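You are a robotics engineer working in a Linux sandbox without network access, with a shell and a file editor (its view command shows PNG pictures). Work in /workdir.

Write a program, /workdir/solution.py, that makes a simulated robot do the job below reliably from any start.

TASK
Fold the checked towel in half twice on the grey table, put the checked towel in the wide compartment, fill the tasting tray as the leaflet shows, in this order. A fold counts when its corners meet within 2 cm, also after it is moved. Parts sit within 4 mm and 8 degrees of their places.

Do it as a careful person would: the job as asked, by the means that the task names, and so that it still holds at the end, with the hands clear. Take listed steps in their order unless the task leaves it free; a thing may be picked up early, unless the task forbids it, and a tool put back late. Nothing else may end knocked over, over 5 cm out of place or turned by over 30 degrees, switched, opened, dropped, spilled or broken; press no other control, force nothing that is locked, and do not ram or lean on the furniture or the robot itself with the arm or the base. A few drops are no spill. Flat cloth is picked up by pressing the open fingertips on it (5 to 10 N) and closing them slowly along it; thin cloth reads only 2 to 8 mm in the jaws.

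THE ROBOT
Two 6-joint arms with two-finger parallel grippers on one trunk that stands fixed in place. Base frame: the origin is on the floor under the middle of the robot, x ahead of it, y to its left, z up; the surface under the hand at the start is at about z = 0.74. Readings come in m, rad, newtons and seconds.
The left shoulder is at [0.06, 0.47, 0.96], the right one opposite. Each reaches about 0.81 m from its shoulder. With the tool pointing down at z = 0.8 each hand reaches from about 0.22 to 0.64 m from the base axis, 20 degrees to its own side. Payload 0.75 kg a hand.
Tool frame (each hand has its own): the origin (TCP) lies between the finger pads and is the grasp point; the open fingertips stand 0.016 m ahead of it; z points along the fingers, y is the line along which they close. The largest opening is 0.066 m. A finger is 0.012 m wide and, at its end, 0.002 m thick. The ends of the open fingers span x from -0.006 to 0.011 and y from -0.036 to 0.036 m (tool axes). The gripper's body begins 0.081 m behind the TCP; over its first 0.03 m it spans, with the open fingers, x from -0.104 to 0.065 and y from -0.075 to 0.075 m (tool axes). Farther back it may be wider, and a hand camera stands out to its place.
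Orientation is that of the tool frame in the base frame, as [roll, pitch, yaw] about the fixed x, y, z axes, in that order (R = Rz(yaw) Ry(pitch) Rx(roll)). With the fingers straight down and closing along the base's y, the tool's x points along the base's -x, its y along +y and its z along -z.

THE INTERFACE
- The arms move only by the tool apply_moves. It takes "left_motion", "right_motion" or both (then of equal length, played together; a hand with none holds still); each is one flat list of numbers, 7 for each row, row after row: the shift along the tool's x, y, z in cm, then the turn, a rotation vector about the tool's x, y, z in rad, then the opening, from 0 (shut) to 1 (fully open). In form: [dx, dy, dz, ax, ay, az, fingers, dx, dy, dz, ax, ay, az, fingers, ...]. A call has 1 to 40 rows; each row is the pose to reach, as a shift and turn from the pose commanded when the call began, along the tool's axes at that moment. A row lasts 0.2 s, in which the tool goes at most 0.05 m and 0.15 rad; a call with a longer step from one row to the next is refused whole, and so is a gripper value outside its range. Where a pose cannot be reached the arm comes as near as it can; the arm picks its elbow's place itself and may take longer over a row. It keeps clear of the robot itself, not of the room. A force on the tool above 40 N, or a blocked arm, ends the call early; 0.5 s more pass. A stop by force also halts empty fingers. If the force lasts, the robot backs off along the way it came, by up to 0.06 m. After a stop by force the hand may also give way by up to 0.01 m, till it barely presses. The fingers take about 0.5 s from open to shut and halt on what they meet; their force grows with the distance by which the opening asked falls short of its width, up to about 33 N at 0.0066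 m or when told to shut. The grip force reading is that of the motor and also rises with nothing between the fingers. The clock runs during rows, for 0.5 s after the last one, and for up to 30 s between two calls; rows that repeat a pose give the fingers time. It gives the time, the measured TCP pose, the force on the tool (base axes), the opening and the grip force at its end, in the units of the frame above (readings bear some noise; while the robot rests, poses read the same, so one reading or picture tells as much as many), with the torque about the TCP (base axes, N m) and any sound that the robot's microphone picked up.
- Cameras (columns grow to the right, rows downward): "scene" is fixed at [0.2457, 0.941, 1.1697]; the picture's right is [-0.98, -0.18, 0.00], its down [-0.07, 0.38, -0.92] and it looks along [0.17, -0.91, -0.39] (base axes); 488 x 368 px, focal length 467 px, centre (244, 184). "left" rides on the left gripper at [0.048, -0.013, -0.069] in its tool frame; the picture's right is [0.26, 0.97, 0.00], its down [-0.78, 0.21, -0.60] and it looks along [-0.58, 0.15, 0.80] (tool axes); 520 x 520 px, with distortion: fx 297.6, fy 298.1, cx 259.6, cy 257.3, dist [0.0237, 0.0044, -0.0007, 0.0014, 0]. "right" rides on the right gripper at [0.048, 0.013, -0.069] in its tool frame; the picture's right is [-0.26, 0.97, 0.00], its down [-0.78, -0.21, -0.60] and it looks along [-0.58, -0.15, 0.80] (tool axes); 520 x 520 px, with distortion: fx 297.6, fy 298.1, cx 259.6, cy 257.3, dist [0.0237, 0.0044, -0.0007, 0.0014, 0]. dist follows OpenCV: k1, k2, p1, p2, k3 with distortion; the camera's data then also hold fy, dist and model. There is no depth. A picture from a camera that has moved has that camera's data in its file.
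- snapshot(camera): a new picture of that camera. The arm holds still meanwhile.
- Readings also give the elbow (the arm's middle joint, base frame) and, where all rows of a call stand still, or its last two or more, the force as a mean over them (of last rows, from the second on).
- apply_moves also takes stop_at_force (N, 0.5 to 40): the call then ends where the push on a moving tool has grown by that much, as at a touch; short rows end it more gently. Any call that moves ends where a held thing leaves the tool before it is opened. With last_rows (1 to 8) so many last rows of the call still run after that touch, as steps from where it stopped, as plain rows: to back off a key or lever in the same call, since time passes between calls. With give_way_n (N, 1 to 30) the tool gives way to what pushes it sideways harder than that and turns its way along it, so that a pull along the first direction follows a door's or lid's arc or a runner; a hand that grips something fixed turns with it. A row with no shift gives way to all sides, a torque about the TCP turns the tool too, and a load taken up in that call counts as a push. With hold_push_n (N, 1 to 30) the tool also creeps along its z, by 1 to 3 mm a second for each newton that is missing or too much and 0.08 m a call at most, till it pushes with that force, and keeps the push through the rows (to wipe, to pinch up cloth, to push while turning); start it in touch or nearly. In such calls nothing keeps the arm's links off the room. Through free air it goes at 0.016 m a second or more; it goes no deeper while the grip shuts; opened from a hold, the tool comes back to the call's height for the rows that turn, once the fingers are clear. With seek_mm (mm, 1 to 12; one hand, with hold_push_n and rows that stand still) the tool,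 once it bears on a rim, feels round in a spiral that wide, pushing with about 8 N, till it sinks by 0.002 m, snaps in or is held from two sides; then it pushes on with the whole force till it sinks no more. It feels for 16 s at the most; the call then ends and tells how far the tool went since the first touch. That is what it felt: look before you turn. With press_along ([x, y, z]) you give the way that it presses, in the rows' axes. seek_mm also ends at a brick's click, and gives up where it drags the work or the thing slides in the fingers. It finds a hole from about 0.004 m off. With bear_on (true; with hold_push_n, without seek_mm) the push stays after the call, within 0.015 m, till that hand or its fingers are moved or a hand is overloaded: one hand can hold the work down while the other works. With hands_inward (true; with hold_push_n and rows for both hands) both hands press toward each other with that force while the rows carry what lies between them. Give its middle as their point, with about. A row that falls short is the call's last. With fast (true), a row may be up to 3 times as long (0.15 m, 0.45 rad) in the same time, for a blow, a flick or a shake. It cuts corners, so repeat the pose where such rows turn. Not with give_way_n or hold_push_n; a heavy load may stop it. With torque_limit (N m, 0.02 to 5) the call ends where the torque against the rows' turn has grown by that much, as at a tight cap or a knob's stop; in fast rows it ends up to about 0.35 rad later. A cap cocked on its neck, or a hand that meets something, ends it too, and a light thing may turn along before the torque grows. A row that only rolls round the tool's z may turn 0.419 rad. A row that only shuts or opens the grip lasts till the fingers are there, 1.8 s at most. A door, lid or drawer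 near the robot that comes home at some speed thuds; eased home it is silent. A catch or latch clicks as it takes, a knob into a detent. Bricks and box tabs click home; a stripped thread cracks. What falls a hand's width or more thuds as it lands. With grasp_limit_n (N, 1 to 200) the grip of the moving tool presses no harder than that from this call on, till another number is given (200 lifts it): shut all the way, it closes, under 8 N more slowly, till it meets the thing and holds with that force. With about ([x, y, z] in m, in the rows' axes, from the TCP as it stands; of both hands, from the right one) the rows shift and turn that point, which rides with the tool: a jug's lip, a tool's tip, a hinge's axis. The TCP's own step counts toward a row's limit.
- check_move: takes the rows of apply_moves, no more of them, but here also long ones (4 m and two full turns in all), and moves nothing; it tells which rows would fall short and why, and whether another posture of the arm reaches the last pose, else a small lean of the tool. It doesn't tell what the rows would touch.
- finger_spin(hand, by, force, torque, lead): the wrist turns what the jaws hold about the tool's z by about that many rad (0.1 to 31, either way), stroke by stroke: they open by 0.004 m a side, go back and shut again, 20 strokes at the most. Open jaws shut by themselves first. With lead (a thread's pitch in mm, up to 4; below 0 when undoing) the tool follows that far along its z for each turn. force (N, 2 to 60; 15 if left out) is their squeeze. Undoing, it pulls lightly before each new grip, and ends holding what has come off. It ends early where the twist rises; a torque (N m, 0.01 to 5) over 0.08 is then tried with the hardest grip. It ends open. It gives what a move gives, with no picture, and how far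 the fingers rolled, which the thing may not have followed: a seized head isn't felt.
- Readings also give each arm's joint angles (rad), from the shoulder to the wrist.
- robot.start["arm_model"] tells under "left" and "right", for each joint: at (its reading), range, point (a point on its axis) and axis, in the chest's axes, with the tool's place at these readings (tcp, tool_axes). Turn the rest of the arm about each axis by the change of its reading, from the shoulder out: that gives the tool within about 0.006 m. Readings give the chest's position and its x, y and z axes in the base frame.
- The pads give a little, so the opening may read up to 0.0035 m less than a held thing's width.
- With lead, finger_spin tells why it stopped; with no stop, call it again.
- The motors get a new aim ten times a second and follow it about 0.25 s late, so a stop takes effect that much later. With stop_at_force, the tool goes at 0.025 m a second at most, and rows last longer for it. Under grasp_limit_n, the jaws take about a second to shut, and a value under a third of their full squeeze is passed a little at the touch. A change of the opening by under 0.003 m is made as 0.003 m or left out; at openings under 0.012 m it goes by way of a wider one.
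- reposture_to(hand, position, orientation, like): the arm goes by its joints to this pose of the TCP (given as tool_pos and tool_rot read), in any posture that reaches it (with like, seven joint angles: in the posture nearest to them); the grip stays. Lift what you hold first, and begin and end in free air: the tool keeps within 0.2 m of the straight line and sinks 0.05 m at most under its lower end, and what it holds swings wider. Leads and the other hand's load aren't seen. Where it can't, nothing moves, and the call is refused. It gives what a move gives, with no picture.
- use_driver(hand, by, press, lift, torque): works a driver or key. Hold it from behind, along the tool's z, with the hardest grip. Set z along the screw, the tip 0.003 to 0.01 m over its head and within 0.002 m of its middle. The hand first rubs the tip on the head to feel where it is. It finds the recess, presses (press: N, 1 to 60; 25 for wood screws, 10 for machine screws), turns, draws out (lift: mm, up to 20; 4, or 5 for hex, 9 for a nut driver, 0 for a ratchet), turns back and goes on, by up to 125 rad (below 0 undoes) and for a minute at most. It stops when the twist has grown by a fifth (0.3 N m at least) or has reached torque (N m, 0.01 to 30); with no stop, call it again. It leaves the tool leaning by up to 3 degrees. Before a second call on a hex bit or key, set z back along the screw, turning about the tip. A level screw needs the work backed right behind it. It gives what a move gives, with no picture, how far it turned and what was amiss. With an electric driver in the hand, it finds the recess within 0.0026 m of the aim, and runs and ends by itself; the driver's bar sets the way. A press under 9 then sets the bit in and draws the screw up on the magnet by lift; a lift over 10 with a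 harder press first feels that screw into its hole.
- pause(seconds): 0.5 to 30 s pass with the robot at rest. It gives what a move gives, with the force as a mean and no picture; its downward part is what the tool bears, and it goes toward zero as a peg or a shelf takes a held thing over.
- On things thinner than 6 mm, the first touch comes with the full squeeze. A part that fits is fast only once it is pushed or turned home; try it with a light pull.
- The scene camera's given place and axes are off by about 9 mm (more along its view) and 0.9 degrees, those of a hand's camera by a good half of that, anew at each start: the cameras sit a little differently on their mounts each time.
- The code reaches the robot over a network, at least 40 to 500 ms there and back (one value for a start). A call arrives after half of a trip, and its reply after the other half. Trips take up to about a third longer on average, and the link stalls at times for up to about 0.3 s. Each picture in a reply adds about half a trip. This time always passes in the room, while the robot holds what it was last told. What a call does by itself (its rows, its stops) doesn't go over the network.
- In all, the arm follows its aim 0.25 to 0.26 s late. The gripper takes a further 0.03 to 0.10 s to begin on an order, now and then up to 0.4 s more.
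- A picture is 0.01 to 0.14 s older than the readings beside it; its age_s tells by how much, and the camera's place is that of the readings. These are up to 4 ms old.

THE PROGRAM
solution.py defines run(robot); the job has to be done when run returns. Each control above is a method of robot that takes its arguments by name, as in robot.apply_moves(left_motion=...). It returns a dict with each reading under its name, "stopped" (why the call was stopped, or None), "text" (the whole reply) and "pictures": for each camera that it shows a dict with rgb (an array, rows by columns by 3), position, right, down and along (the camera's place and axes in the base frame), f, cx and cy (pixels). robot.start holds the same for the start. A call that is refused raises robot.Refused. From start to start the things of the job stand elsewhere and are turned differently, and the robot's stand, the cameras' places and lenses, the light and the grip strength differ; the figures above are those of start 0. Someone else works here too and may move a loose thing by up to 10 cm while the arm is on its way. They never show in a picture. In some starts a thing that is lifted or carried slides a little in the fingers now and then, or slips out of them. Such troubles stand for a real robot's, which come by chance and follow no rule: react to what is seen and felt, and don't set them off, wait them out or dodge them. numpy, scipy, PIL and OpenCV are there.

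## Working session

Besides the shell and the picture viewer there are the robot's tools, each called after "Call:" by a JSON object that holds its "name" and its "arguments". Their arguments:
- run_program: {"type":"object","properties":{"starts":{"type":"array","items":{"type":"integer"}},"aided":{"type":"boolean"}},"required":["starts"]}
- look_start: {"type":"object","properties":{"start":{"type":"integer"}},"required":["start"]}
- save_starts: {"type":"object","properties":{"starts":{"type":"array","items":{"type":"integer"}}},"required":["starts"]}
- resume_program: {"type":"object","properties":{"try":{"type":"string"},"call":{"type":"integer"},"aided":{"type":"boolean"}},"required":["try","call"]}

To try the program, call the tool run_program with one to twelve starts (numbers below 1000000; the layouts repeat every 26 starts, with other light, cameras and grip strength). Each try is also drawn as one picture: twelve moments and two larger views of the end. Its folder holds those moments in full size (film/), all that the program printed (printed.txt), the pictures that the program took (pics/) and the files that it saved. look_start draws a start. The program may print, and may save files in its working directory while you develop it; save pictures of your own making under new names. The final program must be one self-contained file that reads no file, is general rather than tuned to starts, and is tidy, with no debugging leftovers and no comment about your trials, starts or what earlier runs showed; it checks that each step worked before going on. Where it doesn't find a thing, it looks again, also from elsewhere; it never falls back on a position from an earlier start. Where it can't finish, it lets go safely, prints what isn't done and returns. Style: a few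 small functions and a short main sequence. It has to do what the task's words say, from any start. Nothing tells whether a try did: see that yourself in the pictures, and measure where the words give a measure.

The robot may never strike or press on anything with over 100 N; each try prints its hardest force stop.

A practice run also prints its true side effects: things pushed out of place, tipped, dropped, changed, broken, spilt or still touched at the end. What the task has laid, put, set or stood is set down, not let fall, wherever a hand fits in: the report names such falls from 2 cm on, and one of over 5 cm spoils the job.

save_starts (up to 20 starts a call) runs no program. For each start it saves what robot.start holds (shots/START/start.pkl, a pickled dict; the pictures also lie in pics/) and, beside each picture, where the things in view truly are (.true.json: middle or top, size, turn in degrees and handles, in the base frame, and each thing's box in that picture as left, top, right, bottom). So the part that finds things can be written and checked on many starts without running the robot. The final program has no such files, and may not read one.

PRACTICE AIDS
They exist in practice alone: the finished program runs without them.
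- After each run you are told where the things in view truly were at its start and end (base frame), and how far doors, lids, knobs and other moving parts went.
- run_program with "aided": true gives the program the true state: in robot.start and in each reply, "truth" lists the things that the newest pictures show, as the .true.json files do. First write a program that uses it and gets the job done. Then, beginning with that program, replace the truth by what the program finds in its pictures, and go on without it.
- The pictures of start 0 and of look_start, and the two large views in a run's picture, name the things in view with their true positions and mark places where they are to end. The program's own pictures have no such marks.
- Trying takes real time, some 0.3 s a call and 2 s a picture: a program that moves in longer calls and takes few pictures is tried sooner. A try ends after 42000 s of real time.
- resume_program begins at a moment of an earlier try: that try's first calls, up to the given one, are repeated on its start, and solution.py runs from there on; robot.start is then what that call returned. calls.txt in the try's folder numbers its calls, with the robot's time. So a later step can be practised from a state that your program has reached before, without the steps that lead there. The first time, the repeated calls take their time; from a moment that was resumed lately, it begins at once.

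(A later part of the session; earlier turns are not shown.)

View /workdir/dev/m81.png

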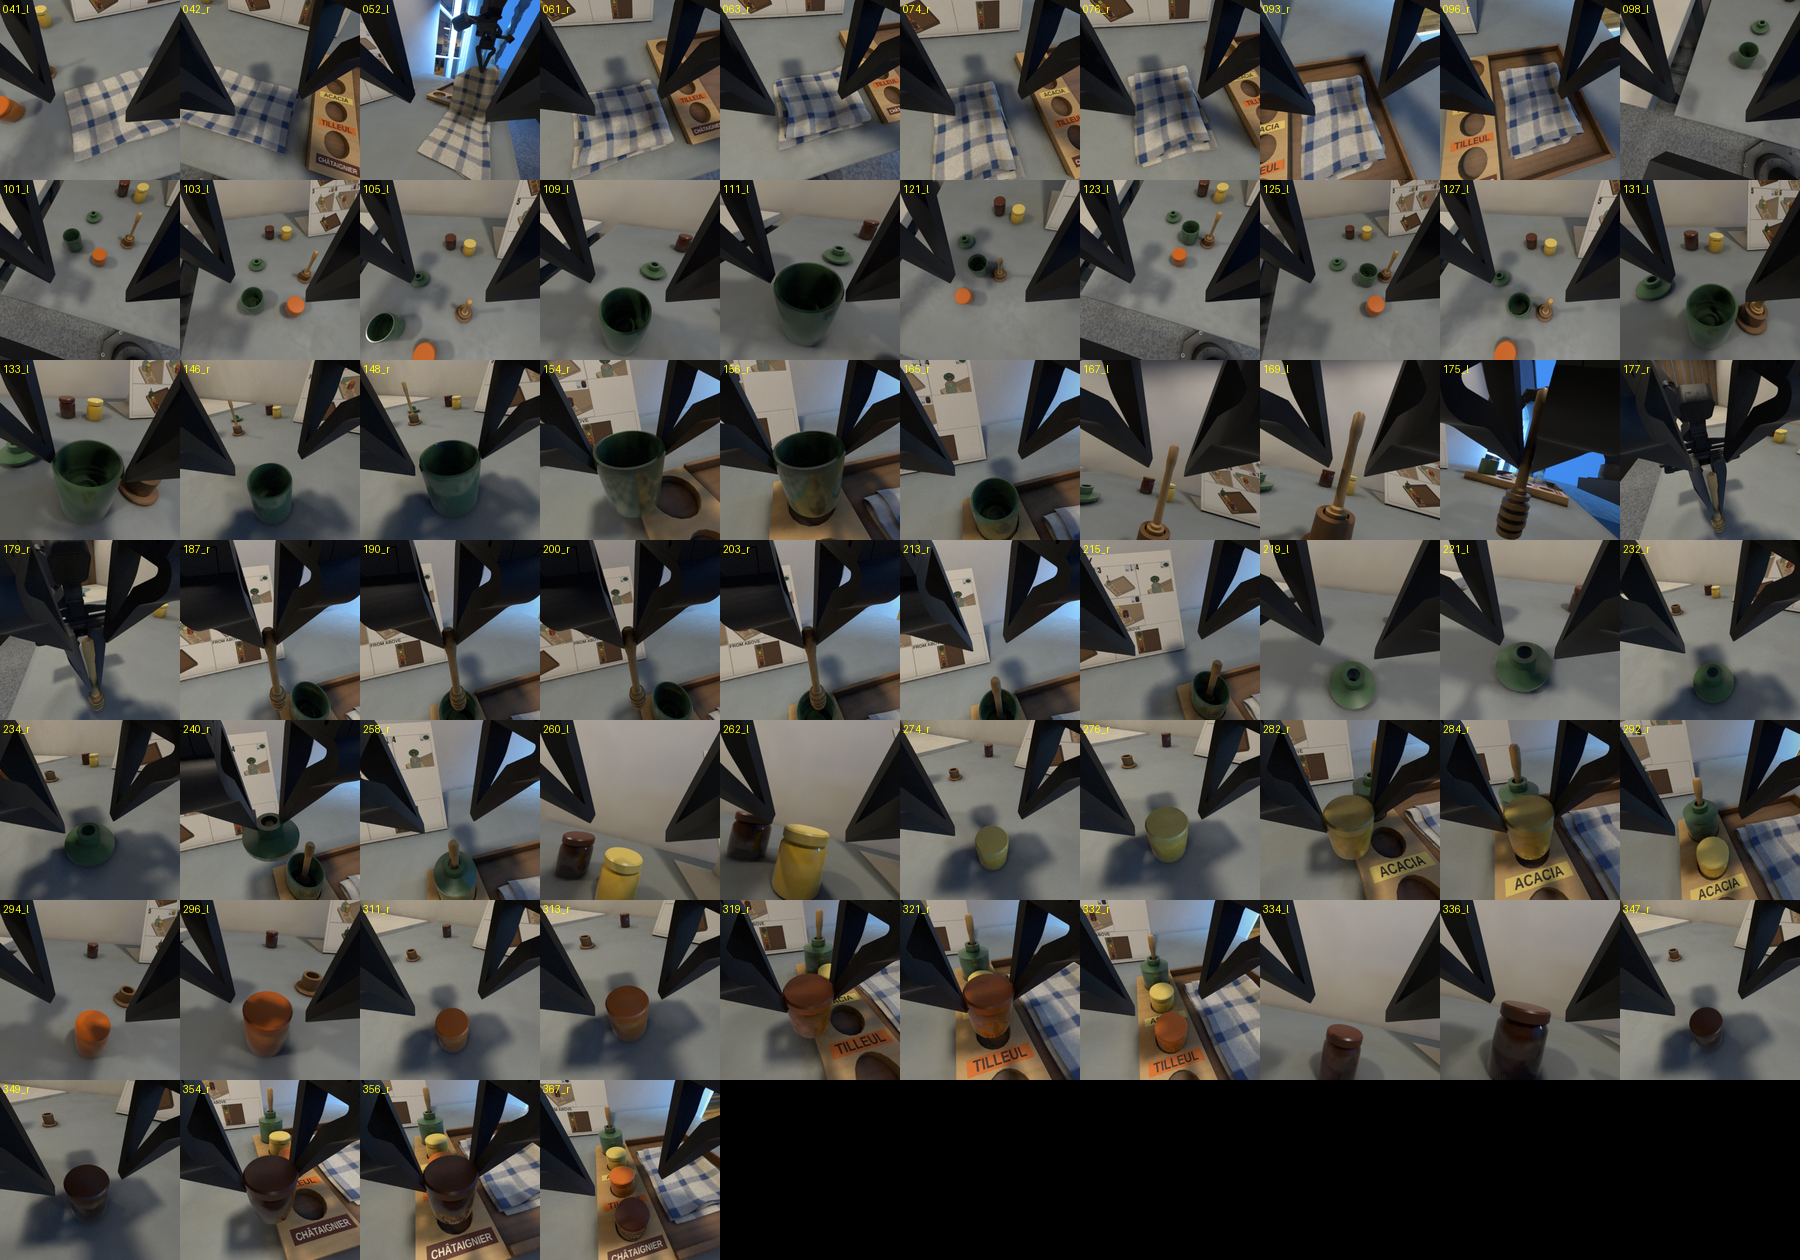

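View /workdir/dev/m84.png

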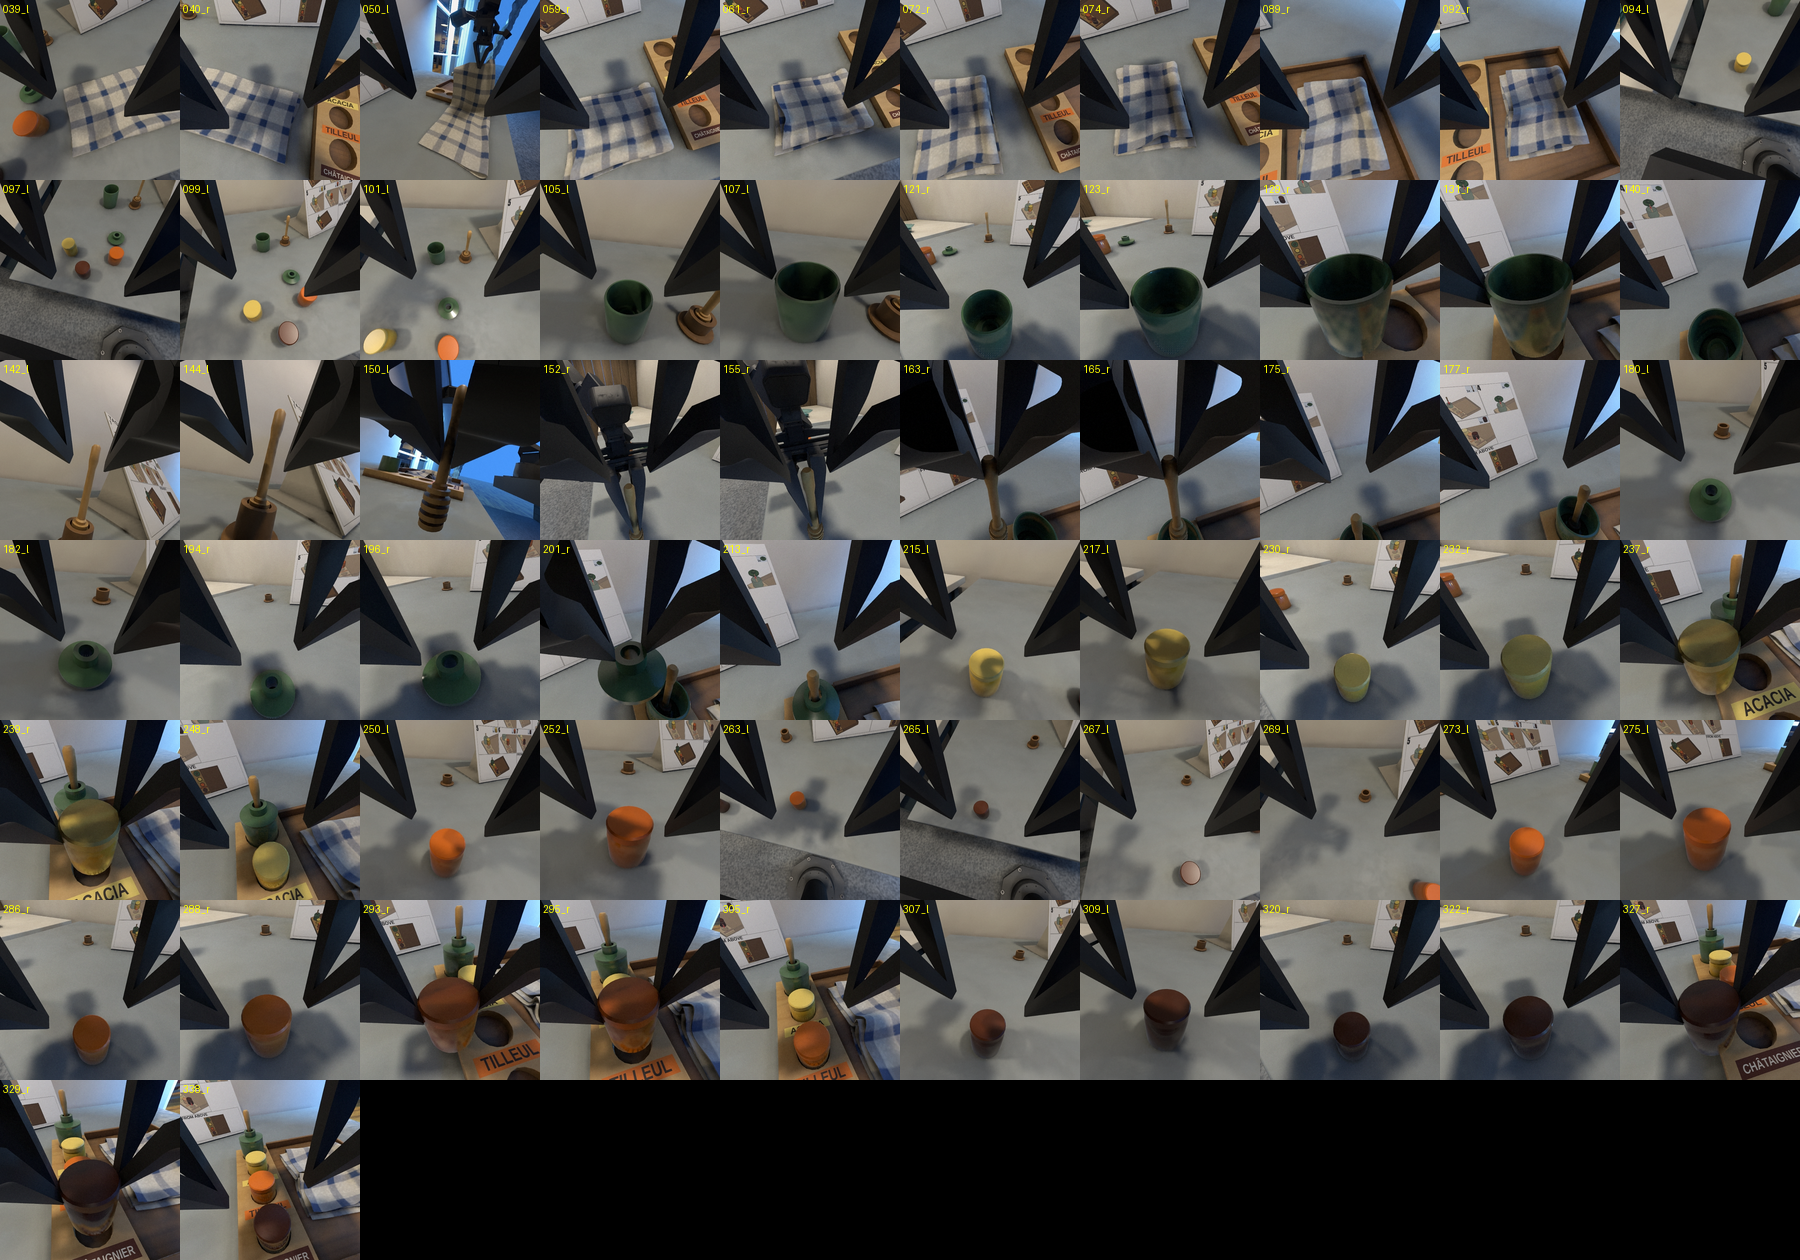

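```bash
cd /workdir/dev && python3 - <<'E'
import glob, os, itertools
for s in range(76,88):
    fs=sorted(os.path.basename(f) for f in glob.glob(f'../runs/044_start{s}/pics/*.png') if not os.path.basename(f).startswith('000'))
    print(s,len(fs),' '.join(f"{k}{len(list(g))}" for k,g in itertools.groupby(f[4] for f in fs[12:])))
E
cmp final_044.py ../solution.py && echo final in place
```

```text
76 74 l1 r1 l1 r6 l6 r11 l3 r6 l2 r4 l2 r5 l2 r5 l2 r5
77 77 l1 r1 l1 r8 l6 r5 l3 r6 l2 r8 l5 r5 l2 r5 l2 r5
78 68 l1 r1 l1 r6 l6 r5 l3 r6 l2 r4 l2 r5 l2 r5 l2 r5
79 68 l1 r1 l1 r6 l6 r5 l3 r6 l2 r4 l2 r5 l2 r5 l2 r5
80 74 l1 r1 l1 r6 l6 r5 l3 r6 l2 r4 l2 r5 l2 r5 l8 r5
81 76 l1 r1 l1 r6 l12 r5 l3 r8 l2 r4 l2 r5 l2 r5 l2 r5
82 68 l1 r1 l1 r6 l6 r5 l3 r6 l2 r4 l2 r5 l2 r5 l2 r5
83 75 l1 r1 l1 r6 l6 r5 l2 r5 l3 r6 l2 r4 l2 r5 l2 r5 l2 r5
84 74 l1 r1 l1 r6 l6 r5 l3 r6 l2 r4 l2 r5 l8 r5 l2 r5
85 74 l1 r1 l1 r6 l6 r5 l3 r6 l8 r4 l2 r5 l2 r5 l2 r5
86 73 l1 r1 l1 r6 l6 r5 l3 r6 l7 r4 l2 r5 l2 r5 l2 r5
87 73 l1 r1 l1 r6 l6 r5 l3 r6 l2 r4 l7 r5 l2 r5 l2 r5
final in place
```

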